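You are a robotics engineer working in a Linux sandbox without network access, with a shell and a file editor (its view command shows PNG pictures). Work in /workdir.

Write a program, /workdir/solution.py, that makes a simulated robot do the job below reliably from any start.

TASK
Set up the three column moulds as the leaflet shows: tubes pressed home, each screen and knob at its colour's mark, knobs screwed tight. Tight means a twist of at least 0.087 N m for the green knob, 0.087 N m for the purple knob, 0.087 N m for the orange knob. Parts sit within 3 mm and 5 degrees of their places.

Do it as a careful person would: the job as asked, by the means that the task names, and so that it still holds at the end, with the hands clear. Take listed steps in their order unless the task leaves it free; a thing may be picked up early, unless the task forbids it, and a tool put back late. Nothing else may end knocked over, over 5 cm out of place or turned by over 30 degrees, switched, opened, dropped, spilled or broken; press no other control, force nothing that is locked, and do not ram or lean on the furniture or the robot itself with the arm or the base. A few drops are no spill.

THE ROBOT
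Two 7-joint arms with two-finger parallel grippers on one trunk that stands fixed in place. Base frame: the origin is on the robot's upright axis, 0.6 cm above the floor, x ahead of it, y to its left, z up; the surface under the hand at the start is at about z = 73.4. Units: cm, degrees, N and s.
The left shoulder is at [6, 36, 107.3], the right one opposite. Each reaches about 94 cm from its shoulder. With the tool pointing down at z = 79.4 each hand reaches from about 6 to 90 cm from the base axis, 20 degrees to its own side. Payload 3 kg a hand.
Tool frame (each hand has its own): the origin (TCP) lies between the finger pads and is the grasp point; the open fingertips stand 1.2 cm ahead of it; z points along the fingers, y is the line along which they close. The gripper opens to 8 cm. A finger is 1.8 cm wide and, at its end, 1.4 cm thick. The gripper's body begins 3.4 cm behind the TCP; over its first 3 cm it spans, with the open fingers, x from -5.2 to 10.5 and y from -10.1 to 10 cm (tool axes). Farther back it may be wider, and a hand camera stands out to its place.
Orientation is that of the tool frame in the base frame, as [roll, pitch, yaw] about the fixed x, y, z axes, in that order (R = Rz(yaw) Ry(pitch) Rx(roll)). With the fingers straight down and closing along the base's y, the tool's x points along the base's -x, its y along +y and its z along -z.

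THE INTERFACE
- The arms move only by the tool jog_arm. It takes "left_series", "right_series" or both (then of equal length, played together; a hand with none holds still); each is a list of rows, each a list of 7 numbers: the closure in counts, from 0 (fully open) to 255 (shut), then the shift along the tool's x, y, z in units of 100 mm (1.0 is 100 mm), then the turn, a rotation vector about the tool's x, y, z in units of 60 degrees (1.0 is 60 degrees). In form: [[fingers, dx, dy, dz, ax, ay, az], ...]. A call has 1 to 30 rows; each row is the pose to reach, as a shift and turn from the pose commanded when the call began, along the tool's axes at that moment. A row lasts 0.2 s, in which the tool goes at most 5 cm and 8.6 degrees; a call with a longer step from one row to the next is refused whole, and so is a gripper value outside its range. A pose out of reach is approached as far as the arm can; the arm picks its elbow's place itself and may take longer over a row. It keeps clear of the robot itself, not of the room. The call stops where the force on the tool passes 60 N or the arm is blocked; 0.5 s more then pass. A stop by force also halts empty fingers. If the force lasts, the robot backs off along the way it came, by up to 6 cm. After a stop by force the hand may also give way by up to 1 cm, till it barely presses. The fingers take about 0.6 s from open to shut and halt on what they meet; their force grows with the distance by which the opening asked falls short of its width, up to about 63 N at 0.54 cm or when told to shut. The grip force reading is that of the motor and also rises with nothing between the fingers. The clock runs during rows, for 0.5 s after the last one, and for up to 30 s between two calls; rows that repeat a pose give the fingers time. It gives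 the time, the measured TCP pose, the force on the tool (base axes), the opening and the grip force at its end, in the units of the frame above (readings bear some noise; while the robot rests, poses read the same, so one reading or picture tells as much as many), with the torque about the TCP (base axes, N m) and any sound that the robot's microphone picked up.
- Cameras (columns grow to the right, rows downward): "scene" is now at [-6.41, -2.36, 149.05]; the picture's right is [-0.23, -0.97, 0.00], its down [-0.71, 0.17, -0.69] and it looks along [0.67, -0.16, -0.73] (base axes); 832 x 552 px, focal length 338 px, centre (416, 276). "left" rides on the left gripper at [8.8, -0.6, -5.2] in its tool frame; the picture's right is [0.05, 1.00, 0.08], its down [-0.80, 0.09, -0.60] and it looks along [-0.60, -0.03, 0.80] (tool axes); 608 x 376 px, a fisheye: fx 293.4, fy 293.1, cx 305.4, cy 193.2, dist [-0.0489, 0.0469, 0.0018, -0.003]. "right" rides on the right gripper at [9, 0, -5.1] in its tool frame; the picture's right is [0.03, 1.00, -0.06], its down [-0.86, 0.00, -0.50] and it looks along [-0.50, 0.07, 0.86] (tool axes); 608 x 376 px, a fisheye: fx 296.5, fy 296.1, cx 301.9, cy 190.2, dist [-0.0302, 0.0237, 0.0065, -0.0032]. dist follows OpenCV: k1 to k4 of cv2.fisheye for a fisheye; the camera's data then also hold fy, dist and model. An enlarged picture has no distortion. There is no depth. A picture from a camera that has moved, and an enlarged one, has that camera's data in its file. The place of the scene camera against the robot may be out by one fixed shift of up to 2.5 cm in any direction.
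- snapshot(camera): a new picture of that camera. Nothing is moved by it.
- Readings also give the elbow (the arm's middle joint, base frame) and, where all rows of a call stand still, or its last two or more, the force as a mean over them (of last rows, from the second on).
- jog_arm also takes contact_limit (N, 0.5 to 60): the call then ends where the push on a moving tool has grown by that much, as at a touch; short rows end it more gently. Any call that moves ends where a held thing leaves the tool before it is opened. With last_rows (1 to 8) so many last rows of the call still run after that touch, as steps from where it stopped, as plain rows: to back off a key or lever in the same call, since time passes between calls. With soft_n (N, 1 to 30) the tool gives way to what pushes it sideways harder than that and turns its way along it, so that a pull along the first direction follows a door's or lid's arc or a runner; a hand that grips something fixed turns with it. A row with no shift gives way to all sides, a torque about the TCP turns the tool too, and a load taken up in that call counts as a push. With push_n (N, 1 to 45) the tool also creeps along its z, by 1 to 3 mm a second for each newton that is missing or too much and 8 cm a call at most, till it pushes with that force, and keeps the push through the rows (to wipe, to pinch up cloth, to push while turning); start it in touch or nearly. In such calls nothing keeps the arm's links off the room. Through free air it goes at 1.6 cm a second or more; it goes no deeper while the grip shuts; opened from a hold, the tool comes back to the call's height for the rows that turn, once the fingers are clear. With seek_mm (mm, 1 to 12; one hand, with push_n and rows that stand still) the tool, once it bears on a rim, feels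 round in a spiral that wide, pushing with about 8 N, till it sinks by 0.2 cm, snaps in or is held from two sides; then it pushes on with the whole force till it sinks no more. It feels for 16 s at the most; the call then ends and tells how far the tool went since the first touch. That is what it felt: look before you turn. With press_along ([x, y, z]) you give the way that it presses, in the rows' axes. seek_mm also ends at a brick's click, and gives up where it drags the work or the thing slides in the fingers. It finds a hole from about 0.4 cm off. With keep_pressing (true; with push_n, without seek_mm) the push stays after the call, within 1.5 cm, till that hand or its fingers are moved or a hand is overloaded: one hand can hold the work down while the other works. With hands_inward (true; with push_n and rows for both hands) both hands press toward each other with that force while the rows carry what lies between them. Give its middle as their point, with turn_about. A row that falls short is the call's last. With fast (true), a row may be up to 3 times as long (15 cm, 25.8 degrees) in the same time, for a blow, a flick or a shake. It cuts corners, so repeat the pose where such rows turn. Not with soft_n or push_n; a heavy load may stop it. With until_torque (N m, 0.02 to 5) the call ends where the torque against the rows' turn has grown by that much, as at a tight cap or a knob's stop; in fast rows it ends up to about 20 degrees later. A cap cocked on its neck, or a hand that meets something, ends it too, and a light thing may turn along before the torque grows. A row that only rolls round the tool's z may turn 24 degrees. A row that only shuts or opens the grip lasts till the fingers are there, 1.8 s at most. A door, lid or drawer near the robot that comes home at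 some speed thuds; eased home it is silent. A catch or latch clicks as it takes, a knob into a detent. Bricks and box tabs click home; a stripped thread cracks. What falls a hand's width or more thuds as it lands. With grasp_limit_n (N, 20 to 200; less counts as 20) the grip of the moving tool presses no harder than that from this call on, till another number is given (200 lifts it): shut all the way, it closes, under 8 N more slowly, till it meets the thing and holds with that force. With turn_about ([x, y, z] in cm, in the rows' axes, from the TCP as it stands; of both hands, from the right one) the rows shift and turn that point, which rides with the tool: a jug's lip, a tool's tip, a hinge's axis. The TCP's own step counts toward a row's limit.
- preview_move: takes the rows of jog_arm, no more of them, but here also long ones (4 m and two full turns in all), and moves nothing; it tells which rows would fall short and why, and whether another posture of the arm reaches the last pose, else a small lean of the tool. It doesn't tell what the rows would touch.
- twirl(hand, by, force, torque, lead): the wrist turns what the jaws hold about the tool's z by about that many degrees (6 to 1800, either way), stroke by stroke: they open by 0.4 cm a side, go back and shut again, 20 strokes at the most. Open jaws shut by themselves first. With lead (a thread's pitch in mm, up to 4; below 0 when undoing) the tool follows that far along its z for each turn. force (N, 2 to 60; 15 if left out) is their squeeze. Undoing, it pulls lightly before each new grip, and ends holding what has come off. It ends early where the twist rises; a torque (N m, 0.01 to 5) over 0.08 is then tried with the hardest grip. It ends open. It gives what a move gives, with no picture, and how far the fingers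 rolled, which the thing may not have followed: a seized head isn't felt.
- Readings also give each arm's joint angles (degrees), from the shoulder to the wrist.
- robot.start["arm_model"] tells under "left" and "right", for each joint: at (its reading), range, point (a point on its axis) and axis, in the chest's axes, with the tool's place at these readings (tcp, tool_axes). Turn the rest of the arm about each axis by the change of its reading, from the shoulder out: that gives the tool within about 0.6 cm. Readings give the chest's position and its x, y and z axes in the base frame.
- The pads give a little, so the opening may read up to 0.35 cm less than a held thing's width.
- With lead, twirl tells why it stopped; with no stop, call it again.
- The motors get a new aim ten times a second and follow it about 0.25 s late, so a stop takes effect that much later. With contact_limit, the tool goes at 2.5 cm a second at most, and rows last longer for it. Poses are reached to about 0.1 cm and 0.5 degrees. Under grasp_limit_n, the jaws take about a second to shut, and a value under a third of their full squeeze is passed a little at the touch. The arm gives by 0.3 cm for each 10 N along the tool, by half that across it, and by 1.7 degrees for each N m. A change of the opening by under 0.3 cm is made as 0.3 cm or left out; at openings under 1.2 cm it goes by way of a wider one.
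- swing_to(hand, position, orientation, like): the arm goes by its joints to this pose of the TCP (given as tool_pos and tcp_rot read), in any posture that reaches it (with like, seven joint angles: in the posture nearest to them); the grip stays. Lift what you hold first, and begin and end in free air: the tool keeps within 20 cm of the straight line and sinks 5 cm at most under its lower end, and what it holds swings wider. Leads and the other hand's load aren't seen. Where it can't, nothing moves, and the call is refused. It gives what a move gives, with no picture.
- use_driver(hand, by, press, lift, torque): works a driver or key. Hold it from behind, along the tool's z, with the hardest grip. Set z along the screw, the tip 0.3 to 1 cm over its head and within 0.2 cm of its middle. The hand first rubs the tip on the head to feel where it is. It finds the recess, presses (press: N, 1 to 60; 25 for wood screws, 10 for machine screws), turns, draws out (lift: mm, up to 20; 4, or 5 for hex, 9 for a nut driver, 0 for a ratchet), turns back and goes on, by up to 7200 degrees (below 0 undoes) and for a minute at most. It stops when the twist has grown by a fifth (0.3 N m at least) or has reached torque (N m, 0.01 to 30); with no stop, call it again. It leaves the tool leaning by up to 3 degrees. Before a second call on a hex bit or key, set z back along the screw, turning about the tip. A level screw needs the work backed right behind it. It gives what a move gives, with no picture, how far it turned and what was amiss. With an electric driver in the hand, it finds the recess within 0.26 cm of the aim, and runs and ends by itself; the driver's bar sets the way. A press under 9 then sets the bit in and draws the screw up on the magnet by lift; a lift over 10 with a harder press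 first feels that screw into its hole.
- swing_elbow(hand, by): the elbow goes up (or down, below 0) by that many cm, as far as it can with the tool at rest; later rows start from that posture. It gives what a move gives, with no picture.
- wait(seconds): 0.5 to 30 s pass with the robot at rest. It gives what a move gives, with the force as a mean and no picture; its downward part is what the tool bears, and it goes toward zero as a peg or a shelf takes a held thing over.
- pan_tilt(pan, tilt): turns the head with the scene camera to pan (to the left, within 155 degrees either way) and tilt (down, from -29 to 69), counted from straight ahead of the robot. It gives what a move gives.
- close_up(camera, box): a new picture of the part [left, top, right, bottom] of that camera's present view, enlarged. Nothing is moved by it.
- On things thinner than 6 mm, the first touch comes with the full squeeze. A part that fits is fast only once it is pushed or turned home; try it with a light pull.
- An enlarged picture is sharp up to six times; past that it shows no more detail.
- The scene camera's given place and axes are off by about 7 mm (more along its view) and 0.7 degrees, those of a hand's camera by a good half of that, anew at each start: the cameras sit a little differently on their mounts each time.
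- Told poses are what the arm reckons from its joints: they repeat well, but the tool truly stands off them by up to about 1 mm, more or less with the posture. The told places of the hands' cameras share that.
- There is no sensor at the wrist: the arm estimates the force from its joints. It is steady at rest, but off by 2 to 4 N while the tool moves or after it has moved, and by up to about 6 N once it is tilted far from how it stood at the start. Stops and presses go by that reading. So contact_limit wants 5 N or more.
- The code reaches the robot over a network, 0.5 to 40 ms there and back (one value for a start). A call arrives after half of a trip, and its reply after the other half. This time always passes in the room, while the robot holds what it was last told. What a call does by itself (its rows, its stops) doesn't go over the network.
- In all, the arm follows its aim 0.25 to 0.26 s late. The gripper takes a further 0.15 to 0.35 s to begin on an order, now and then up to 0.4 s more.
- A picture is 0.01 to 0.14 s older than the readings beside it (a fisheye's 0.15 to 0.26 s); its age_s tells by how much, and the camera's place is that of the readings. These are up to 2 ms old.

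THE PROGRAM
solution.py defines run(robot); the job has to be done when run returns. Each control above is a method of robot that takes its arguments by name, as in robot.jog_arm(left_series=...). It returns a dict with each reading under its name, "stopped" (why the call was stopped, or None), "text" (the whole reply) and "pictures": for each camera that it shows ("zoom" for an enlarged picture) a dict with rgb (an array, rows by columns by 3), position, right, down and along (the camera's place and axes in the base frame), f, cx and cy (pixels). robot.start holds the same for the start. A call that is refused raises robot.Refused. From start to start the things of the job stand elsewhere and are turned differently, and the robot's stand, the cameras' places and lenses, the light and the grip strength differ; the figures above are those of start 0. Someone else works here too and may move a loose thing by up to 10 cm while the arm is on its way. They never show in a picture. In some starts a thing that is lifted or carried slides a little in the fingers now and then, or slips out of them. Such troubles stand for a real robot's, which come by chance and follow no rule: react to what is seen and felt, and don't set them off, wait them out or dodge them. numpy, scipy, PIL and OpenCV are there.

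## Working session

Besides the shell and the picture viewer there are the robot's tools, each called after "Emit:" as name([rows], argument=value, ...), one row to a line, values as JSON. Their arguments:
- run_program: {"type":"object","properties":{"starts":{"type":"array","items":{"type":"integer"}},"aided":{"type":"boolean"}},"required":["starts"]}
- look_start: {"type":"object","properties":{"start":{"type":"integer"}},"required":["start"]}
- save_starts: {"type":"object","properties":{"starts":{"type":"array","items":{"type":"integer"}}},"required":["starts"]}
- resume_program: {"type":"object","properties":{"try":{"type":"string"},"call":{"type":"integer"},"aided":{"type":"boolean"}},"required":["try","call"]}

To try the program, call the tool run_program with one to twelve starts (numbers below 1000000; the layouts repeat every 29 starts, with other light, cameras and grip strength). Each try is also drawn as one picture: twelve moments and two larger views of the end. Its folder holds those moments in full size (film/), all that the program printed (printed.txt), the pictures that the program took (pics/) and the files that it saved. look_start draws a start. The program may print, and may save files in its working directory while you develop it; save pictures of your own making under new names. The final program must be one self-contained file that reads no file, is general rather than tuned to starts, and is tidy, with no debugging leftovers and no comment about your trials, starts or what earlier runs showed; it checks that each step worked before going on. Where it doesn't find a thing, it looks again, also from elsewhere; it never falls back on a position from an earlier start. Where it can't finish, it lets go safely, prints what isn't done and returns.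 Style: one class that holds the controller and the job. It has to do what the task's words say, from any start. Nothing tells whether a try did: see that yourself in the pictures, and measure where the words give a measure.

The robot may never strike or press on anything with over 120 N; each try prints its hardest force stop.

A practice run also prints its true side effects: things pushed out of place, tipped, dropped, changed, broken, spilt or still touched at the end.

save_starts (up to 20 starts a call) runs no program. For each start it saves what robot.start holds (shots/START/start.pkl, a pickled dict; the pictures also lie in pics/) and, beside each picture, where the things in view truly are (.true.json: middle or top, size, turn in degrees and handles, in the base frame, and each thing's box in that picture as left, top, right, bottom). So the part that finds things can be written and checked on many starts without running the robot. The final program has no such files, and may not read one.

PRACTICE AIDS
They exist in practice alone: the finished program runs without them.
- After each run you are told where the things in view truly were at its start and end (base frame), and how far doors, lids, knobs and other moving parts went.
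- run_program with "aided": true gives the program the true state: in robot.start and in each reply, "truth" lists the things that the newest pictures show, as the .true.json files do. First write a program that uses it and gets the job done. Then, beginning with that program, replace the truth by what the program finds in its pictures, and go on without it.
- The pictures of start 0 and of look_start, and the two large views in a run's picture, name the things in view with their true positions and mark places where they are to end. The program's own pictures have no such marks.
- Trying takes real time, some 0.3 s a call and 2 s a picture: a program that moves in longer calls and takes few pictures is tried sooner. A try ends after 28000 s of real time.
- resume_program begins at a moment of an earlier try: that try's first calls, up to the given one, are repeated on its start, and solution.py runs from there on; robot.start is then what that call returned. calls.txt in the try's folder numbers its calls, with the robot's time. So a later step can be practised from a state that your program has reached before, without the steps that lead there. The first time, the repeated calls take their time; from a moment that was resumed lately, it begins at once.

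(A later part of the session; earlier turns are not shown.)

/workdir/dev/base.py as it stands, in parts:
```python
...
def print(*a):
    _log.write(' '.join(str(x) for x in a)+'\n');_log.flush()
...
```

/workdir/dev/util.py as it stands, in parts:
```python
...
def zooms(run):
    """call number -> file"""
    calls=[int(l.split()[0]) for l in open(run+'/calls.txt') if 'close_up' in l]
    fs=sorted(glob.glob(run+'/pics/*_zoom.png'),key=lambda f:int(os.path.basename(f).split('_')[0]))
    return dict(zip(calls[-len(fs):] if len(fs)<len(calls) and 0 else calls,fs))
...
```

```bash
cd /workdir; cat > tools/calls.py <<'E'
import sys
L=[l.split() for l in open('/workdir/runs/%s/calls.txt'%sys.argv[1])]
t=[float(l[1]) for l in L];s=''
for k in range(int(sys.argv[2]),min(int(sys.argv[3]),len(L))):
    s+=('\n%d (%.0fs): '%(k+1,t[k]) if L[k-1][3]=='close_up' and L[k][3]!='close_up' else '')+('c ' if L[k][3]=='close_up' else '%s%.1f '%(L[k][3][0] if L[k][3]!='jog_arm' else '',t[k]-t[k-1]))
print(s)
E
python3 tools/calls.py 040_start100003 45 110; python3 tools/calls.py 040_start3002 45 480; ls runs/040_start100003/pics | sed -n 18,45p | tr '\n' ' '; cat dev/crop.py
```

```text
c c c c c c c c 
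54 (90s): 5.9 4.0 3.9 w1.0 c 
59 (100s): 1.1 0.9 3.6 0.7 1.0 0.9 2.2 1.5 1.4 1.2 1.3 4.0 3.9 3.7 c c c c c c c c 
81 (143s): 15.8 3.6 w1.0 c 
85 (149s): 1.1 0.9 3.8 0.9 0.9 2.4 1.3 2.8 w1.0 c 
95 (164s): 1.4 0.9 2.5 1.1 1.3 w1.1 c 
102 (179s): 7.8 w1.1 c 
105 (181s): 1.1 1.0 3.5 1.0 0.9 1.9 
c c c c c c c c 
54 (87s): 7.3 5.2 w1.0 c 
58 (95s): 1.1 3.8 0.9 0.9 1.9 1.3 3.7 0.9 1.2 1.3 4.2 3.9 c c c c c c c c 
78 (139s): 20.1 3.8 w1.0 c 
82 (145s): 1.1 1.0 3.5 0.9 0.9 1.7 1.5 2.9 w1.0 c 
92 (160s): 1.4 0.9 2.4 1.1 1.3 w1.1 c 
99 (175s): 7.9 w1.1 c 
102 (177s): 1.1 3.5 0.9 1.0 1.6 1.3 1.6 w1.0 c 
111 (189s): 1.4 1.0 2.3 1.1 1.3 w1.1 c 
118 (201s): 4.8 3.0 w1.0 c 
122 (206s): 1.1 3.5 1.0 0.9 1.6 1.4 3.5 w1.1 c 
131 (220s): 1.4 0.9 2.4 1.3 1.4 w1.0 c 
138 (235s): 7.4 w1.0 c 
141 (237s): 1.1 0.9 3.5 1.0 0.9 1.6 1.4 2.7 w1.0 c 
151 (252s): 1.6 1.0 2.6 0.7 1.0 0.9 0.9 0.9 1.0 0.9 0.9 1.2 1.3 w1.0 c 
166 (272s): 6.4 3.3 5.4 w1.0 c 
171 (283s): 1.1 1.0 3.7 0.9 1.0 1.6 1.3 2.9 w1.0 c 
181 (298s): 1.7 1.7 0.9 1.3 w1.0 c 
187 (309s): 5.4 3.2 4.1 3.9 w1.0 c 
193 (322s): 1.1 1.0 3.7 0.9 1.7 1.3 2.4 w1.0 c 
202 (335s): 1.4 0.9 3.1 0.8 0.9 0.9 0.9 1.0 0.9 1.1 1.4 w1.0 c 
215 (356s): 8.1 4.7 w1.1 c 
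219 (363s): 1.1 0.9 3.8 0.9 0.9 1.7 1.3 2.7 w1.0 c 
229 (378s): 1.7 0.9 1.6 1.2 1.3 w1.0 c 
236 (390s): 5.3 3.1 4.1 3.9 w1.0 c 
242 (403s): 1.1 1.0 3.5 0.9 1.0 1.7 1.3 2.1 w1.1 c 
252 (417s): 1.4 0.9 3.1 0.7 0.9 1.0 0.9 0.9 1.0 0.9 0.9 1.3 w1.1 c 
266 (436s): 6.1 w1.0 c 
269 (438s): 1.1 3.6 0.9 0.9 1.2 1.3 3.7 w1.1 c 
278 (453s): 1.5 0.9 2.0 1.2 1.1 w1.0 c 
285 (460s): 1.5 0.9 2.6 3.7 3.7 1.4 1.3 w1.0 c 
294 (480s): 4.6 w1.0 c 
297 (482s): 1.1 0.9 3.6 0.9 0.9 1.3 1.4 4.8 w1.0 c 
307 (498s): 1.4 1.0 2.5 3.7 3.8 1.5 1.4 w1.0 c 
316 (517s): 4.4 w1.0 c 
319 (519s): 1.1 3.6 1.1 1.3 5.2 w1.1 c 
326 (533s): 1.4 2.6 3.7 3.7 1.6 1.3 w1.0 c 
334 (553s): 6.0 w1.0 c 
337 (555s): 1.1 1.0 3.7 1.0 0.9 1.6 1.5 3.7 w1.0 c 
347 (572s): 2.0 2.5 2.3 1.2 1.3 w1.0 c 
354 (581s): 1.1 0.9 1.3 3.2 3.0 c c c c c c c c c c c c c c 
373 (600s): 9.8 w1.1 c 
376 (604s): 2.8 w1.0 c 
379 (608s): 3.0 w1.0 c 
382 (615s): 5.6 3.1 w1.0 c 
386 (622s): 3.2 3.9 w1.0 c 
390 (630s): 3.1 w1.0 c 
393 (634s): 3.1 w1.0 c 
396 (642s): 6.2 3.7 w1.0 c 
400 (653s): 6.3 3.3 3.2 w1.0 c 
405 (661s): 1.1 3.6 0.9 1.1 1.7 1.3 4.9 0.9 1.2 1.3 3.4 2.9 c c c c c c c c c c c c c 
430 (695s): 9.1 w1.0 c 
433 (698s): 2.8 w1.1 c 
436 (703s): 3.0 w1.0 c 
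439 (709s): 5.7 3.1 w1.0 c 
443 (717s): 3.3 3.7 w1.0 c 
447 (725s): 3.2 w1.0 c 
450 (729s): 3.0 w1.0 c 
453 (736s): 6.0 3.9 w1.0 c 
457 (747s): 6.0 w1.1 c 
460 (749s): 1.1 0.9 3.7 1.7 1.3 2.5 s3.0 1.5 w1.0 c 
470 (768s): s3.6 w1.0 c 
473 (771s): 2.3 1.0 2.7 1.7 0.9 2.7 s2.8 s3.3 
021_zoom.png 025_zoom.json 025_zoom.png 029_zoom.json 029_zoom.png 035_zoom.json 035_zoom.png 038_zoom.json 038_zoom.png 042_zoom.json 042_zoom.png 046_zoom.json 046_zoom.png 049_zoom.json 049_zoom.png 055_zoom.json 055_zoom.png 056_zoom.json 056_zoom.png 057_zoom.json 057_zoom.png 058_zoom.json 058_zoom.png 059_zoom.json 059_zoom.png 060_zoom.json 060_zoom.png 061_zoom.json """crop.py run:call_from:call_to:x:y:z:half ... crops of all views that show a point"""
from util import *
S_=[]
for a in sys.argv[1:]:
  run,*v=a.split(':');lo,hi,x,y,z,half=map(float,v);p=np.array([x,y,z]);run='../runs/'+run;o=state(sorted(glob.glob(run+'/state_*'))[-1]);best={}
  for c,f in zooms(run).items():
    if not lo<=c<=hi: continue
    P=pic(f);cam='scene' if P['position'][0]<10 else 'right';v=make_view(P,o.corrections[cam]);u=project(v,np.array([p]))[0]
    m=min(u.min(),(np.array(v.rgb.shape[1::-1])-u).min())
    if m>best.get(cam,(3,))[0]: best[cam]=(m,v,u,c)
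  for m,v,u,c in best.values():
    r=int(half*v.f/np.linalg.norm(v.pose[:3,3]-p))
    im=cv2.resize(cv2.getRectSubPix(np.uint8(v.rgb),(2*r,2*r),tuple(u)),(320,320),interpolation=cv2.INTER_CUBIC);cv2.putText(im,run[-2:]+' %d'%c,(3,15),0,.5,(255,0,0));S_.append(im)
while len(S_)>5 and len(S_)%5: S_.append(S_[0]*0)
Image.fromarray(np.vstack([np.hstack(S_[k:k+5]) for k in range(0,len(S_),5)])).save('/tmp/m.png')
```

View /workdir/runs/040_start100003/film.png

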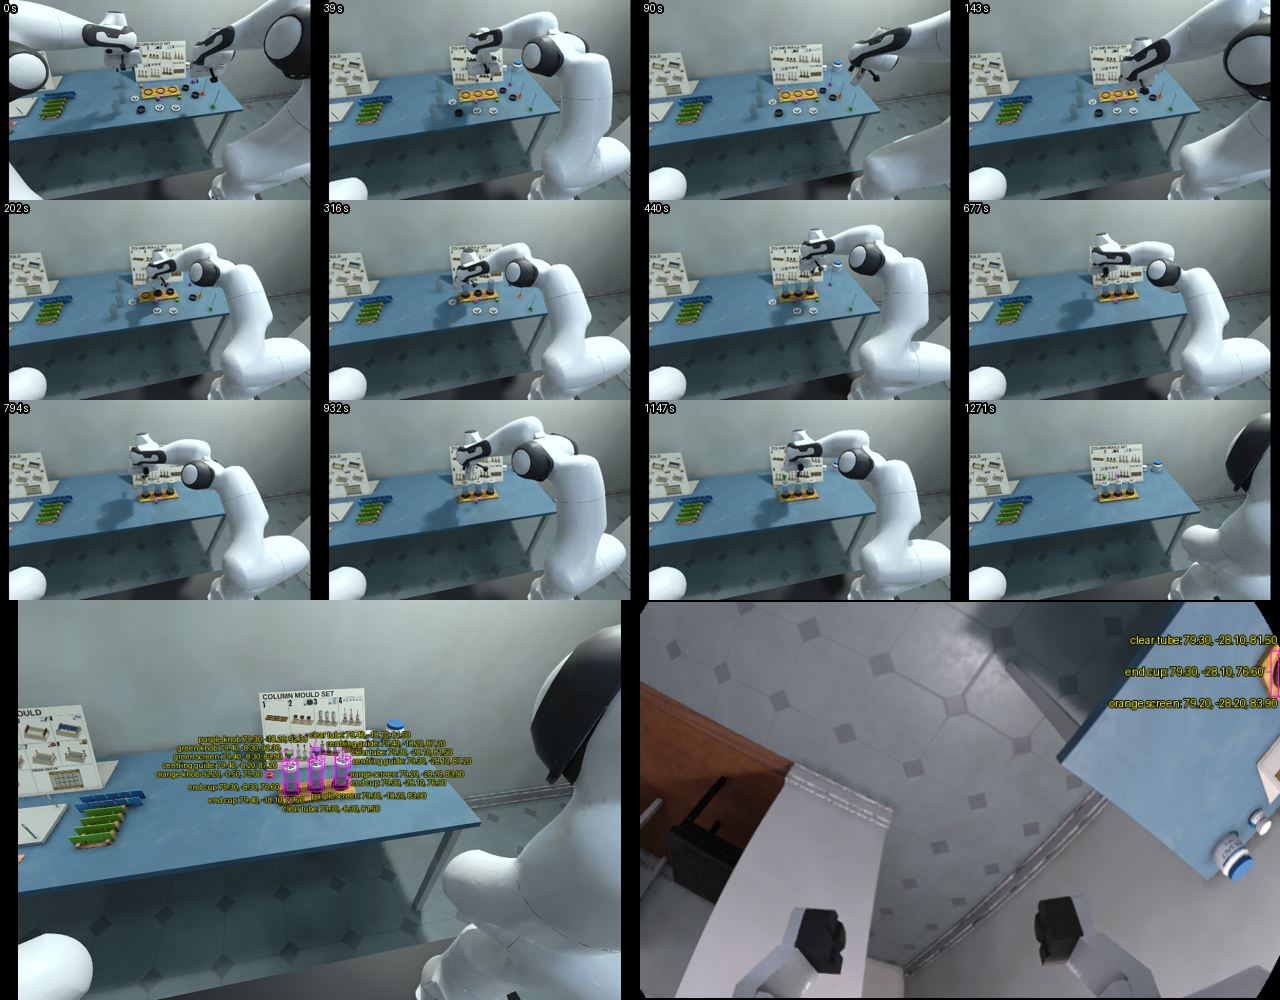

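```bash
cd /workdir && cat > /tmp/peek.py <<'E'
def run(robot):
    print("\n".join(l for l in robot.start["text"].splitlines() if not l.startswith(("left", "chest", "head"))))
E
cp /tmp/peek.py solution.py
```

```text
(no output)
```

Emit:
resume_program(try="040_start100003", call=62)

```text
start 100003: the program ran to its end; ended at 106 s after 0 calls; force stops 0; side effects: none; picture: runs/041_start100003/film.png
truly, at the start (base frame, cm): end cup middle [61.9, -1.4, 75.0], turned -67.0 degrees; green screen middle [57.1, -52.8, 81.9], turned -84.0 degrees; centring guide middle [59.7, -25.6, 74.7], turned -57.0 degrees; end cup middle [70.5, -44.1, 75.0], turned -118.0 degrees; purple screen middle [88.2, -48.5, 81.9], turned -104.0 degrees; centring guide middle [74.1, 2.4, 74.7], turned -63.0 degrees; end cup middle [80.4, -39.3, 75.0], turned -127.0 degrees; orange screen middle [72.3, -51.0, 81.9], turned -132.0 degrees; centring guide middle [61.8, -14.3, 74.7], turned -126.0 degrees; clear tube middle [62.2, 14.9, 79.4], turned -56.0 degrees; green knob middle [69.7, -31.3, 75.0], turned -70.0 degrees; clear tube middle [73.3, 11.0, 79.4], turned -77.0 degrees; purple knob middle [70.9, -14.9, 75.0], turned -71.0 degrees; clear tube middle [91.5, 11.6, 79.4], turned -99.0 degrees; orange knob middle [88.5, -3.6, 75.0], turned -125.0 degrees
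truly, at the end (base frame, cm): end cup middle [61.9, -1.4, 75.0], turned -67.0 degrees; green screen middle [57.1, -52.8, 81.9], turned -84.0 degrees; centring guide middle [59.7, -25.6, 74.7], turned -57.0 degrees; end cup middle [70.5, -44.1, 75.0], turned -118.0 degrees; purple screen middle [88.2, -48.5, 81.9], turned -104.0 degrees; centring guide middle [74.1, 2.4, 74.7], turned -63.0 degrees; end cup middle [80.4, -39.3, 75.0], turned -127.0 degrees; orange screen middle [72.3, -51.0, 81.9], turned -132.0 degrees; centring guide middle [61.8, -14.3, 74.7], turned -126.0 degrees; clear tube middle [62.2, 14.9, 79.4], turned -56.0 degrees; green knob middle [69.7, -31.3, 75.0], turned -70.0 degrees; clear tube middle [73.3, 11.0, 79.4], turned -77.0 degrees; purple knob middle [70.9, -14.9, 75.0], turned -71.0 degrees; clear tube middle [91.5, 11.6, 79.4], turned -99.0 degrees; orange knob middle [88.5, -3.6, 75.0], turned -125.0 degrees; leaflet middle [105.6, -22.3, 87.9], turned -92.0 degrees
t: 105.5
right_tool_pos: [87.96, -3.77, 76.16]
right_tcp_rot: [180.0, -40.0, 29.1]
right_ft_force: [2.2, 0.2, 8.9]
right_wrist_torque: [-0.24, 0.79, -0.12]
right_finger_gap: 4.81
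right_grip_force: 0.0
right_joint angles: [17.4, 83.9, 8.9, 42.7, 0.5, 14.3, -194.4]
right_elbow: [36.41, -25.1, 102.5]
right joints allow a turn about the tool's z of: [330.0, -20.0]
```

Emit:
resume_program(try="040_start100003", call=65)

```text
start 100003: the program ran to its end; ended at 110 s after 0 calls; force stops 0; side effects: cm knob2 is still touched; picture: runs/042_start100003/film.png
truly, at the start (base frame, cm): end cup middle [61.9, -1.4, 75.0], turned -67.0 degrees; green screen middle [57.1, -52.8, 81.9], turned -84.0 degrees; centring guide middle [59.7, -25.6, 74.7], turned -57.0 degrees; end cup middle [70.5, -44.1, 75.0], turned -118.0 degrees; purple screen middle [88.2, -48.5, 81.9], turned -104.0 degrees; centring guide middle [74.1, 2.4, 74.7], turned -63.0 degrees; end cup middle [80.4, -39.3, 75.0], turned -127.0 degrees; orange screen middle [72.3, -51.0, 81.9], turned -132.0 degrees; centring guide middle [61.8, -14.3, 74.7], turned -126.0 degrees; clear tube middle [62.2, 14.9, 79.4], turned -56.0 degrees; green knob middle [69.7, -31.3, 75.0], turned -70.0 degrees; clear tube middle [73.3, 11.0, 79.4], turned -77.0 degrees; purple knob middle [70.9, -14.9, 75.0], turned -71.0 degrees; clear tube middle [91.5, 11.6, 79.4], turned -99.0 degrees; orange knob middle [88.5, -3.6, 75.0], turned -125.0 degrees
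truly, at the end (base frame, cm): end cup middle [61.9, -1.4, 75.0], turned -67.0 degrees; purple screen middle [88.2, -48.5, 81.9], turned -104.0 degrees; centring guide middle [74.1, 2.4, 74.7], turned -63.0 degrees; orange screen middle [72.3, -51.0, 81.9], turned -132.0 degrees; centring guide middle [61.8, -14.3, 74.7], turned -126.0 degrees; clear tube middle [62.2, 14.9, 79.4], turned -56.0 degrees; clear tube middle [73.3, 11.0, 79.4], turned -77.0 degrees; purple knob middle [70.9, -14.9, 75.0], turned -71.0 degrees; clear tube middle [91.5, 11.6, 79.4], turned -99.0 degrees; orange knob middle [88.6, -3.5, 75.0], turned -125.0 degrees; leaflet middle [105.6, -22.3, 87.9], turned -92.0 degrees
t: 109.6
right_tool_pos: [88.04, -3.73, 76.17]
right_tcp_rot: [179.9, -40.1, 28.6]
right_ft_force: [-4.3, -5.1, 19.9]
right_mean force: [2.73, -1.14, 17.96]
right_wrist_torque: [-0.45, 1.43, 0.02]
right_finger_gap: 2.62
right_grip_force: 40.2
right_joint angles: [17.8, 84.4, 8.2, 41.8, 0.3, 14.6, -193.2]
right_elbow: [36.4, -24.98, 102.29]
right joints allow a turn about the tool's z of: [330.0, -20.0]
```

Emit:
resume_program(try="040_start100003", call=66)

```text
start 100003: the program ran to its end; ended at 111 s after 0 calls; force stops 0; side effects: cm knob2 is still touched; picture: runs/043_start100003/film.png
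truly, at the start (base frame, cm): end cup middle [61.9, -1.4, 75.0], turned -67.0 degrees; green screen middle [57.1, -52.8, 81.9], turned -84.0 degrees; centring guide middle [59.7, -25.6, 74.7], turned -57.0 degrees; end cup middle [70.5, -44.1, 75.0], turned -118.0 degrees; purple screen middle [88.2, -48.5, 81.9], turned -104.0 degrees; centring guide middle [74.1, 2.4, 74.7], turned -63.0 degrees; end cup middle [80.4, -39.3, 75.0], turned -127.0 degrees; orange screen middle [72.3, -51.0, 81.9], turned -132.0 degrees; centring guide middle [61.8, -14.3, 74.7], turned -126.0 degrees; clear tube middle [62.2, 14.9, 79.4], turned -56.0 degrees; green knob middle [69.7, -31.3, 75.0], turned -70.0 degrees; clear tube middle [73.3, 11.0, 79.4], turned -77.0 degrees; purple knob middle [70.9, -14.9, 75.0], turned -71.0 degrees; clear tube middle [91.5, 11.6, 79.4], turned -99.0 degrees; orange knob middle [88.5, -3.6, 75.0], turned -125.0 degrees
truly, at the end (base frame, cm): end cup middle [61.9, -1.4, 75.0], turned -67.0 degrees; centring guide middle [59.7, -25.6, 74.7], turned -57.0 degrees; purple screen middle [88.2, -48.5, 81.9], turned -104.0 degrees; centring guide middle [74.1, 2.4, 74.7], turned -63.0 degrees; centring guide middle [61.8, -14.3, 74.7], turned -126.0 degrees; clear tube middle [62.2, 14.9, 79.4], turned -56.0 degrees; clear tube middle [73.3, 11.0, 79.4], turned -77.0 degrees; purple knob middle [70.9, -14.9, 75.0], turned -71.0 degrees; clear tube middle [91.5, 11.6, 79.4], turned -99.0 degrees; orange knob middle [88.1, -3.6, 79.0], turned -124.0 degrees; leaflet middle [105.6, -22.3, 87.9], turned -92.0 degrees
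t: 111.1
right_tool_pos: [87.55, -3.86, 80.09]
right_tcp_rot: [180.0, -40.7, 29.2]
right_ft_force: [2.6, 0.6, -0.1]
right_wrist_torque: [-0.01, 0.19, -0.34]
right_finger_gap: 2.62
right_grip_force: 40.0
right_joint angles: [16.0, 74.3, 9.6, 55.3, -0.7, 10.7, -193.3]
right_elbow: [37.01, -25.7, 108.0]
right joints allow a turn about the tool's z of: [340.0, -30.0]
```

```bash
cd /workdir && python3 build.py final >/dev/null; cat > dev/sheet.py <<'E'
"""sheet.py run call call ... : those close-ups side by side"""
from util import *
z=zooms('/workdir/runs/'+sys.argv[1]);ims=[]
for c in map(int,sys.argv[2:]):
    im=Image.open(z[c]).convert('RGB');im.thumbnail((480,360));b=np.zeros((360,480,3),np.uint8);a=np.array(im);b[:a.shape[0],:a.shape[1]]=a;cv2.putText(b,str(c),(3,18),0,.6,(255,0,0),2);ims.append(b)
while len(ims)%3: ims.append(ims[0]*0)
Image.fromarray(np.vstack([np.hstack(ims[k:k+3]) for k in range(0,len(ims),3)])).save('/tmp/m.png')
E
cd dev && python3 sheet.py 040_start3002 57 336 346 353 359 361 404 459 469
```

```text
(no output)
```

View /tmp/m.png

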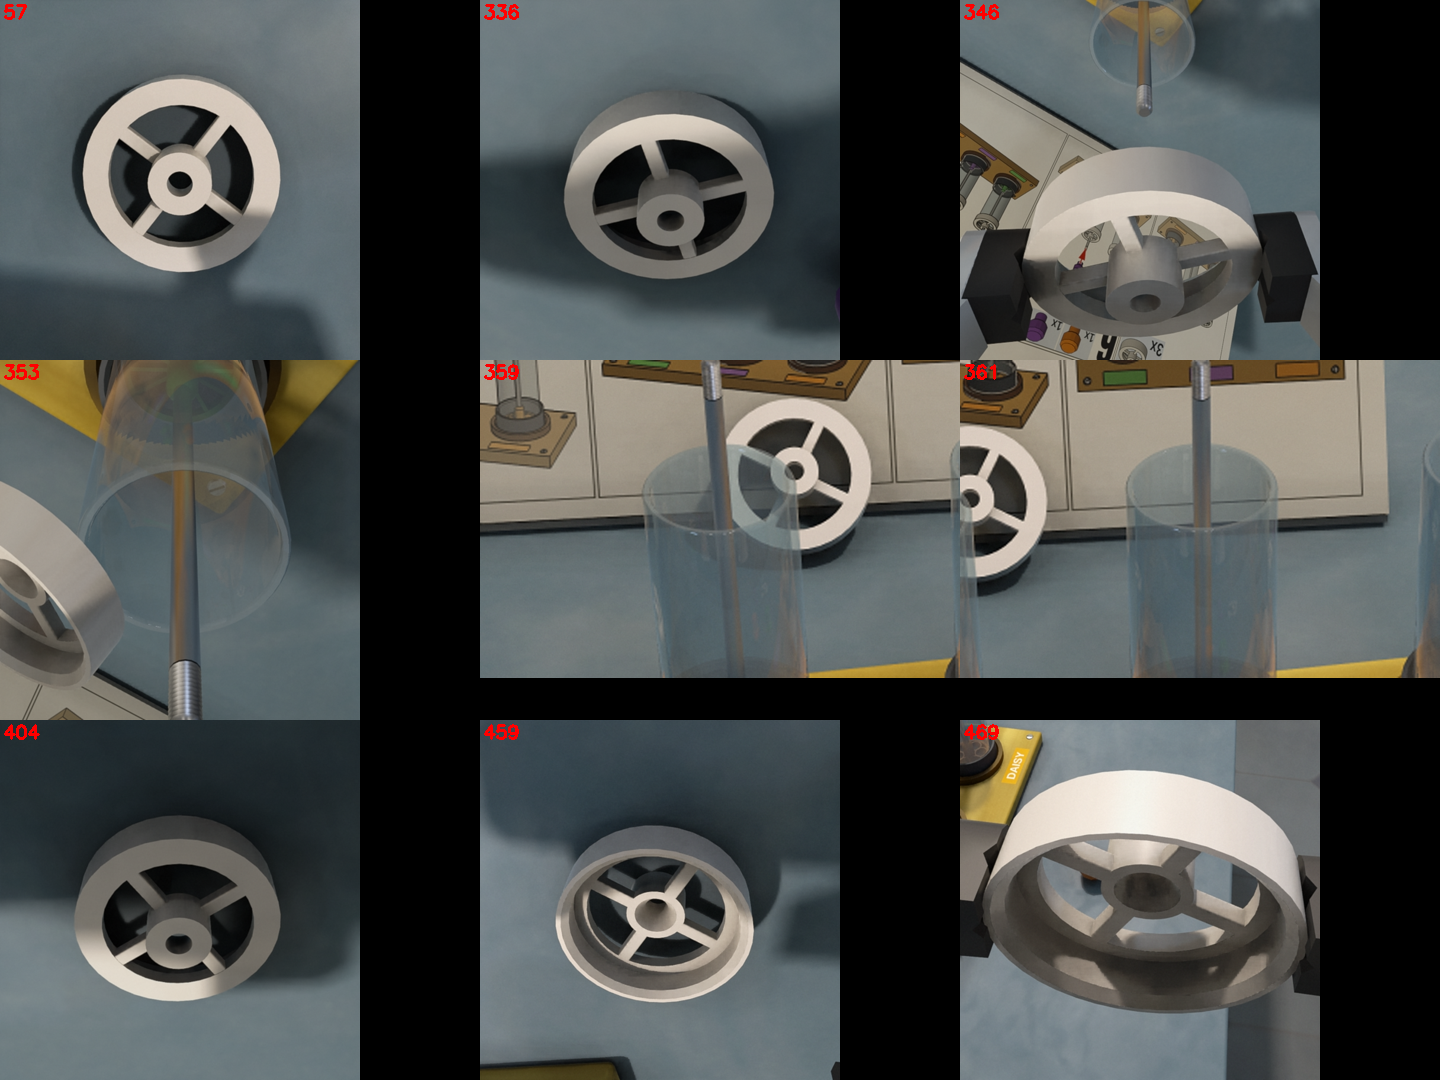

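```bash
cd /workdir && wc -l src/*.py && cat /tmp/peek.py && sed -n 1,330p src/d_job.py
```

```text
  144 src/a_head.py
  385 src/b_vision.py
  235 src/c_plan.py
  805 src/d_job.py
   46 src/z_dev.py
 1615 total
def run(robot):
    print("\n".join(l for l in robot.start["text"].splitlines() if not l.startswith(("left", "chest", "head"))))
class MouldSetter:
    """The controller of both arms, what it knows of the table, and the job."""

    def __init__(self, robot):
        self.robot = robot
        self.state = dict(robot.start)
        self.arms = {hand: read_arm(robot.start, hand) for hand in ("right", "left")}
        self.openings = dict.fromkeys(self.arms, FULL_GAP)
        self.lenses = dict(robot.start["pictures"])
        self.mounts = {hand: np.linalg.inv(self.tool(hand)) @ told_pose(self.lenses[hand]) for hand in self.arms}
        self.corrections = dict.fromkeys(self.lenses, np.eye(4))
        self.table, self.size, self.plate = TABLE_HEIGHT, 0.98, None
        self.fixtures, self.bare = np.zeros((1, 3)), None
        self.seats, self.loose, self.doubted, self.dropped = [], [], [], set()
        self.held, self.snaps, self.setbacks = None, 0, 0
        self.chance = np.random.default_rng(0)

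    # The job

    def run(self):
        try:
            self.find_seats()
            self.survey()
            for kind in STEPS:
                self.do_step(kind)
        except Exception as error:
            print(f"Stopped: {error}.")
            import traceback; traceback.print_exc(); self.log('CRASH', traceback.format_exc())  #dev
        self.recover()
        for seat in self.seats:
            missing = [kind for kind in STEPS if kind not in seat.parts]
            if missing:
                print(f"Not done: the {seat.colour} mould lacks its {', '.join(missing)}.")
            elif not seat.tight:
                print(f"Not done: the {seat.colour} knob is not tight.")
        if self.seats and all(seat.tight for seat in self.seats):
            print("All three moulds are set up.")

    def do_step(self, kind):
        """Fits a part of this kind to every mould that is ready for it."""
        at_a_loss = 0
        for _ in range(20):
            ready = [seat for seat in self.seats if next_kind(seat) == kind]
            slack = [seat for seat in self.seats if "knob" in seat.parts and not seat.tight and seat.tries < 3]
            try:
                if slack:
                    self.tighten(slack[0])
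                elif ready and at_a_loss < 3:
                    at_a_loss += 1
                    move = self.choose_move(kind, ready)
                    at_a_loss = 0
                    self.log_move(move)  #dev
                    self.pick(move)
                    if move.placer != move.picker:
                        self.pass_over(move)
                    self.place(move)
                else:
                    return
                self.setbacks = 0
            except Setback as setback:
                self.setbacks += 1
                print(f"Looking again: {setback}.")
                self.log('SETBACK', setback)  #dev
                self.recover()
                self.survey()

    def pick(self, move):
        hand, part = move.picker, move.part
        self.openings[hand] = self.gap_for(part.kind, picking=True)
        self.travel(hand, raised(move.pick, HOVER))
        self.doubted.append(part)
        found = self.find_loose(hand, part)
        if not found:
            raise Setback(f"the {part.kind} is not where it was seen")
        grasp = found.pose @ np.linalg.inv(part.pose) @ move.pick
        part.pose = found.pose @ np.linalg.inv(part.pose) @ move.origin
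        self.settle(hand, raised(grasp, HOVER - 1))
        if self.feel_toward(hand, grasp) > 0.4:
            raise Setback(f"the fingers met something on the way to the {part.kind}")
        self.settle(hand, grasp)
        if not self.grip(hand, part):
            self.dropped.add(part.kind)
            raise Setback(f"the fingers did not close on the {part.kind}")
        self.doubted.pop()
        self.loose = [other for other in self.loose if other is not part]
        self.follow(hand, straight(self.tool(hand), raised(grasp, HOVER), 1.5))

    def grip(self, hand, part):
        """Shuts the fingers; tells whether they now hold the part."""
        self.set_fingers(hand, 0, grasp_limit_n=45)
        self.log_state(hand, 'gripped %.2f' % (STEPS[part.kind].width * self.size))  #dev
        if not -0.42 < self.gap(hand) - STEPS[part.kind].width * self.size < 0.35:
            return False
        self.held = Record(hand=hand, part=part, pose=np.linalg.inv(self.tool(hand)) @ part.pose)
        # The pads centre the part and square it to themselves.
        axis = self.held.pose[:3, 2]
        self.held.pose = frame(turn=turn_onto(axis, axis * (1, 0, 1))) @ self.held.pose
        self.held.pose[1, 3] = 0
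        return True

    def pass_over(self, move):
        """Hands a fallen part to the other hand, which takes it by its top, with the fingers crosswise."""
        giver, taker, part = move.picker, move.placer, move.part
        side, opening = self.arms[taker].side, self.gap_for(part.kind, picking=True)
        self.travel(giver, pointing(*MEETING[giver]))
        self.swing(giver, pointing(MEETING[giver][0], 90 * side * np.sign(move.lean), np.clip(move.lean / 2, -85, 85)))
        self.set_fingers(taker, opening)
        for camera, go, distance in ((giver, self.swing, 12), (taker, self.settle, 4)):
            self.see_held(camera)
            top = apply(part.pose, STEPS[part.kind].grips[0] * self.size * UP)
            grasp = frame(top, turn_onto(UP, part.pose[:3, 2])) @ pointing((0, 0, 0), 0, 0)
            go(taker, grasp @ frame(-distance * UP))
        self.log_state(giver, 'giver'); self.log_state(taker, 'taker')  #dev
        if not self.jog_through(taker, straight(self.tool(taker), grasp, 0.4), contact_limit=12):
            self.grip(taker, part)
        self.log_state(giver, 'giver'); self.log_state(taker, 'taker'); self.call("snapshot", camera=taker)  #dev
        free = other_hand(self.held.hand)
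        self.set_fingers(free, opening)
        self.settle(free, self.tool(free) @ frame(-12 * UP), 1.0)
        self.park(free)
        self.swing(self.held.hand, pointing(*MEETING[self.held.hand]))
        if free == taker:
            raise Setback(f"the {taker} hand did not get hold of the {part.kind}")

    def place(self, move):
        hand, part, seat = move.placer, move.part, move.seat
        entry, hover = self.heights_for(part.kind, seat)
        self.travel(hand, raised(move.place, hover))
        snaps = self.snaps
        for attempt in range(4):
            mouth, home = self.aim(move)
            self.settle(hand, raised(mouth, entry + 0.8))
            idle, deep_enough = self.force(hand), home[2, 3] + min(0.6 * entry, 0.6)
            if entry < 3 or self.feel_toward(hand, raised(mouth, entry - 2)) < 0.3:
                self.feel_toward(hand, home, beyond=0.6)
            self.log_state(hand, 'lowered %.2f' % (self.tool(hand)[2, 3] - home[2, 3]))  #dev
            if attempt and self.tool(hand)[2, 3] > deep_enough:
                self.push(hand, np.zeros((2, 6)), 10, seek_mm=4)
                self.unload(hand, idle)
                self.log_state(hand, 'sought %.2f' % (self.tool(hand)[2, 3] - home[2, 3]))  #dev
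            if self.tool(hand)[2, 3] < deep_enough or not seat:
                break
            self.follow(hand, straight(self.tool(hand), raised(mouth, hover), 1.5))
        else:
            raise Setback(f"the {part.kind} did not go into its place")
        if seat and part.kind == "tube":
            self.press_home(hand, idle, snaps)
            seat.pressed = True
        self.release(hand, self.gap_for(part.kind, picking=False))
        found = self.find_fitted(hand, seat) if seat else self.find_loose(hand, part)
        if not found:
            self.dropped.add(part.kind)
            raise Setback(f"the {part.kind} did not stay where it was put")
        if seat:
            seat.parts[part.kind] = found
        else:
            self.loose.append(found)

    def aim(self, move):
        """Sees how the part sits in the fingers and where it goes: the tool poses in line with mouth and column."""
        hand, part, seat = move.placer, move.part, move.seat
        entry = raised(move.goal, self.heights_for(part.kind, seat)[0] - 1)
        view = self.see_held(hand, apply(entry, circle(SHAPES[part.kind]["radius"] + 0.7, 0)))
        places = [move.goal[:3, 3]] * 2
        if seat:
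            ring = Record(kind="ring", pose=frame(seat.position))
            top = list(seat.parts.values())[-1] if seat.parts else ring
            places = [np.r_[self.mouth_of(top, view, hand), move.goal[2, 3]]] * 2
            if part.kind == "guide":
                places[1] = np.r_[self.mouth_of(seat.parts["tube"], view, hand), move.goal[2, 3]]
        upright = frame(turn=turn_onto(part.pose[:3, 2], move.goal[:3, 2])) @ frame(-part.pose[:3, 3])
        mouth, home = frame(places) @ upright @ self.tool(hand)
        if seat and part.kind == "guide":
            # The rod would reach the palm first, so the guide is let go just over the tube and slides the rest.
            tip = self.table + (STEPS["guide"].seat + STEPS["guide"].entry) * self.size
            home[2, 3] = max(home[2, 3], tip - PALM + 0.7)
        return mouth, home

    def see_held(self, camera, *points):
        """Notes how the held part sits in the fingers; gives the view, which also takes in the points."""
        hand, part = self.held.hand, self.held.part
        part.pose = self.tool(hand) @ self.held.pose
        view = self.look(camera, np.vstack([self.points_of(part), *points]))
        view.blockers = self.blockers(camera, part)
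        tool, shape = self.tool(hand), scaled_shape(part.kind, self.size)
        found = locate(view, shape, tool @ self.held.pose, (0.3, 0.02, 0.5, 0.3, 4, 0.3), tool)
        self.log_fit('in hand', found, tool @ self.held.pose, tool)  #dev
        if found.support > 0.4:
            self.held.pose = np.linalg.inv(tool) @ found.pose
        part.pose = tool @ self.held.pose
        return view

    def mouth_of(self, part, view, hand):
        """Where this view shows the middle of the top of a fitted part."""
        view.blockers = self.blockers(hand, part)
        found = locate(view, scaled_shape(part.kind, self.size), part.pose, (0.15, 0.15, 0.01, 0, 0, 0))
        self.log_fit('mouth ' + part.kind, found, part.pose)  #dev
        if found.support < 0.4 or np.linalg.norm(found.pose[:3, 3] - part.pose[:3, 3]) > 0.5:
            return part.pose[:2, 3]
        return (found.pose[:2, 3] + part.pose[:2, 3]) / 2

    def press_home(self, hand, idle, snaps):
        """Pushes the held tube harder step by step till it has snapped in or the push is beyond what any fit needs."""
        self.set_fingers(hand, 0, grasp_limit_n=200)
        for _ in range(22):
            snapped = self.snaps > snaps
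            self.jog(hand, np.outer((0.5, 1), np.r_[-5 * ARM_GIVE * self.tool(hand)[2, :3], 0, 0, 0]))
            self.log_state(hand, 'press')  #dev
            if snapped or self.force(hand) - idle > 49:
                break
        self.unload(hand, idle)

    def tighten(self, seat):
        """Runs a knob down, then turns it under a hard push till it is down and the twist is more than the task asks.

        Only friction keeps the screen from turning along, so the push on the knob sets the twist that it gets.
        """
        seat.tries += 1
        stroke = self.plan_stroke(seat)
        hand, twists = stroke.hand, []
        self.dump(); self.log('stroke', stroke.hand, stroke.angle, stroke.tool[:3, 2])  #dev
        self.openings[hand] = self.gap_for("knob", picking=False)
        self.travel(hand, raised(stroke.tool, HOVER))
        if self.feel_toward(hand, stroke.tool) > 0.4:
            raise self.knob_lost(seat)
        for _ in range(int(360 * THREAD.travel / THREAD.pitch / stroke.angle) + 1):
            idle = self.grip_knob(seat, stroke)
            self.push(hand, self.spin(stroke, stroke.angle), 15)
            self.let_go_of_knob(hand, idle)
            self.jog(hand, self.spin(stroke, -stroke.angle))
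        for margin in (1.6, 1.3, 1.15, 1.0):
            twists += [self.firm_stroke(seat, stroke) for _ in range(3)]
            sunk = self.points_of(seat.parts["knob"])[:, 2].max() - self.feel_top(stroke)
            self.log('TWIST %.3f sunk %.2f' % (np.mean(twists), sunk), np.array(twists))  #dev
            if np.mean(twists) > margin * THREAD.tight and sunk > THREAD.travel / 2:
                seat.tight = True
                print(f"The {seat.colour} knob is tight, with a twist of about {np.mean(twists):.2f} N m.")
                self.rise(hand)
                return
        raise Setback(f"the {seat.colour} knob did not get tight")

    def firm_stroke(self, seat, stroke):
        """Turns a knob under as hard a push as the pads bear; gives the twist, against that of the free way back."""
        hand, idle = stroke.hand, self.grip_knob(seat, stroke)
        pieces, turn, twist = min(stroke.angle // 15, 7), self.spin(stroke, 15), 0
        for turning in [0, 0] + [1] * pieces:
            slid = stroke.tool[2, 3] - self.tool(hand)[2, 3]
            deeper = np.clip(min((43 + idle - self.force(hand)) * 0.7 * ARM_GIVE, 0.8 - slid), -0.1, 0.8)
            self.jog(hand, turning * turn + np.outer((0.5, 1), np.r_[-deeper * stroke.tool[2, :3], 0, 0, 0]))
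            self.log_state(hand, 'firm %d slid %.2f' % (turning, slid))  #dev
            twist += turning * self.twist(hand)
        self.let_go_of_knob(hand, idle)
        for _ in range(pieces):
            self.jog(hand, -turn)
            self.log_state(hand, 'back')  #dev
            twist -= self.twist(hand)
        return twist / pieces

    @staticmethod
    def spin(stroke, angle):
        """Rows that turn the hand clockwise round a knob's axis."""
        axis = -stroke.tool[2, :3].round(6)
        steps = int(abs(angle) / (22 if axis[2] == 1 and abs(angle) > 22 else 8)) + 1
        return np.outer(np.arange(1, steps + 1) / steps * angle, np.r_[0, 0, 0, axis])

    def grip_knob(self, seat, stroke):
        """Grips a knob at the start of a stroke and pushes lightly on it; gives the force read before the push."""
        self.settle(stroke.hand, stroke.tool, 0.12)
        idle = self.force(stroke.hand)
        self.set_fingers(stroke.hand, 0, grasp_limit_n=200)
        self.log_state(stroke.hand, 'regrip')  #dev
        if self.gap(stroke.hand) < 0.8 * STEPS["knob"].width * self.size:
            raise self.knob_lost(seat)
        self.push(stroke.hand, np.zeros((3, 6)), 15)
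        return idle

    def let_go_of_knob(self, hand, idle):
        self.unload(hand, idle)
        self.set_fingers(hand, self.gap_for("knob", picking=False))

    def knob_lost(self, seat):
        del seat.parts["knob"]
        self.dropped.add("knob")
        return Setback(f"the {seat.colour} knob is not where it was put")

    def feel_top(self, stroke):
        """The height of the knob's top, felt with the shut fingertips."""
        hand, corners = stroke.hand, apply(stroke.tool, grid((-0.9, 0.9), [0], [1.2]))
        tip = corners[corners[:, 2] < corners[:, 2].min() + 0.01].mean(0)
        above = frame(stroke.tool[:3, 3] + 1.8 * UP - tip) @ stroke.tool
        self.settle(hand, raised(stroke.tool, above[2, 3] - stroke.tool[2, 3]))
        self.set_fingers(hand, 0)
        self.settle(hand, above)
        idle = self.force(hand)
        self.feel_toward(hand, raised(above, -1.6), beyond=0.8)
        self.push(hand, np.zeros((4, 6)), 10)
        height = self.tool(hand)[2, 3] + tip[2] - stroke.tool[2, 3]
        self.log_state(hand, 'top')  #dev
        self.unload(hand, idle)
        self.settle(hand, raised(stroke.tool, above[2, 3] - stroke.tool[2, 3]))
        self.set_fingers(hand, self.gap_for("knob", picking=False))
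        return height

    def recover(self):
        """Sets down what is held, opens the hands and takes them clear of the table."""
        for action in (self.set_down, self.rise, self.park, self.swing_clear):
            for hand in self.arms:
                try:
                    action(hand)
                except Setback as setback:
                    print(f"While clearing the {hand} hand: {setback}.")

    def set_down(self, hand):
        if self.held and self.held.hand == hand:
            tool, part = self.tool(hand), self.held.part
            part.pose = tool @ self.held.pose
            for spot in self.free_spots(part)[:1]:
                self.travel(hand, frame(spot + HOVER * UP - part.pose[:3, 3]) @ tool)
            self.feel_toward(hand, raised(self.tool(hand), -HOVER), beyond=HOVER)

    def rise(self, hand):
        if not self.is_parked(hand):
            self.unload(hand, 6)
            self.release(hand, min(self.gap(hand) + 1.3, FULL_GAP))

    def swing_clear(self, hand):
        """Parks an arm that is caught in an awkward posture, by swinging it up and back out of that posture."""
        if not self.is_parked(hand):
            tool = self.tool(hand)
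            back = 12 * unit(self.arms[hand].shoulder - tool[:3, 3]) + max(self.table + 32 - tool[2, 3], 0) * UP
```

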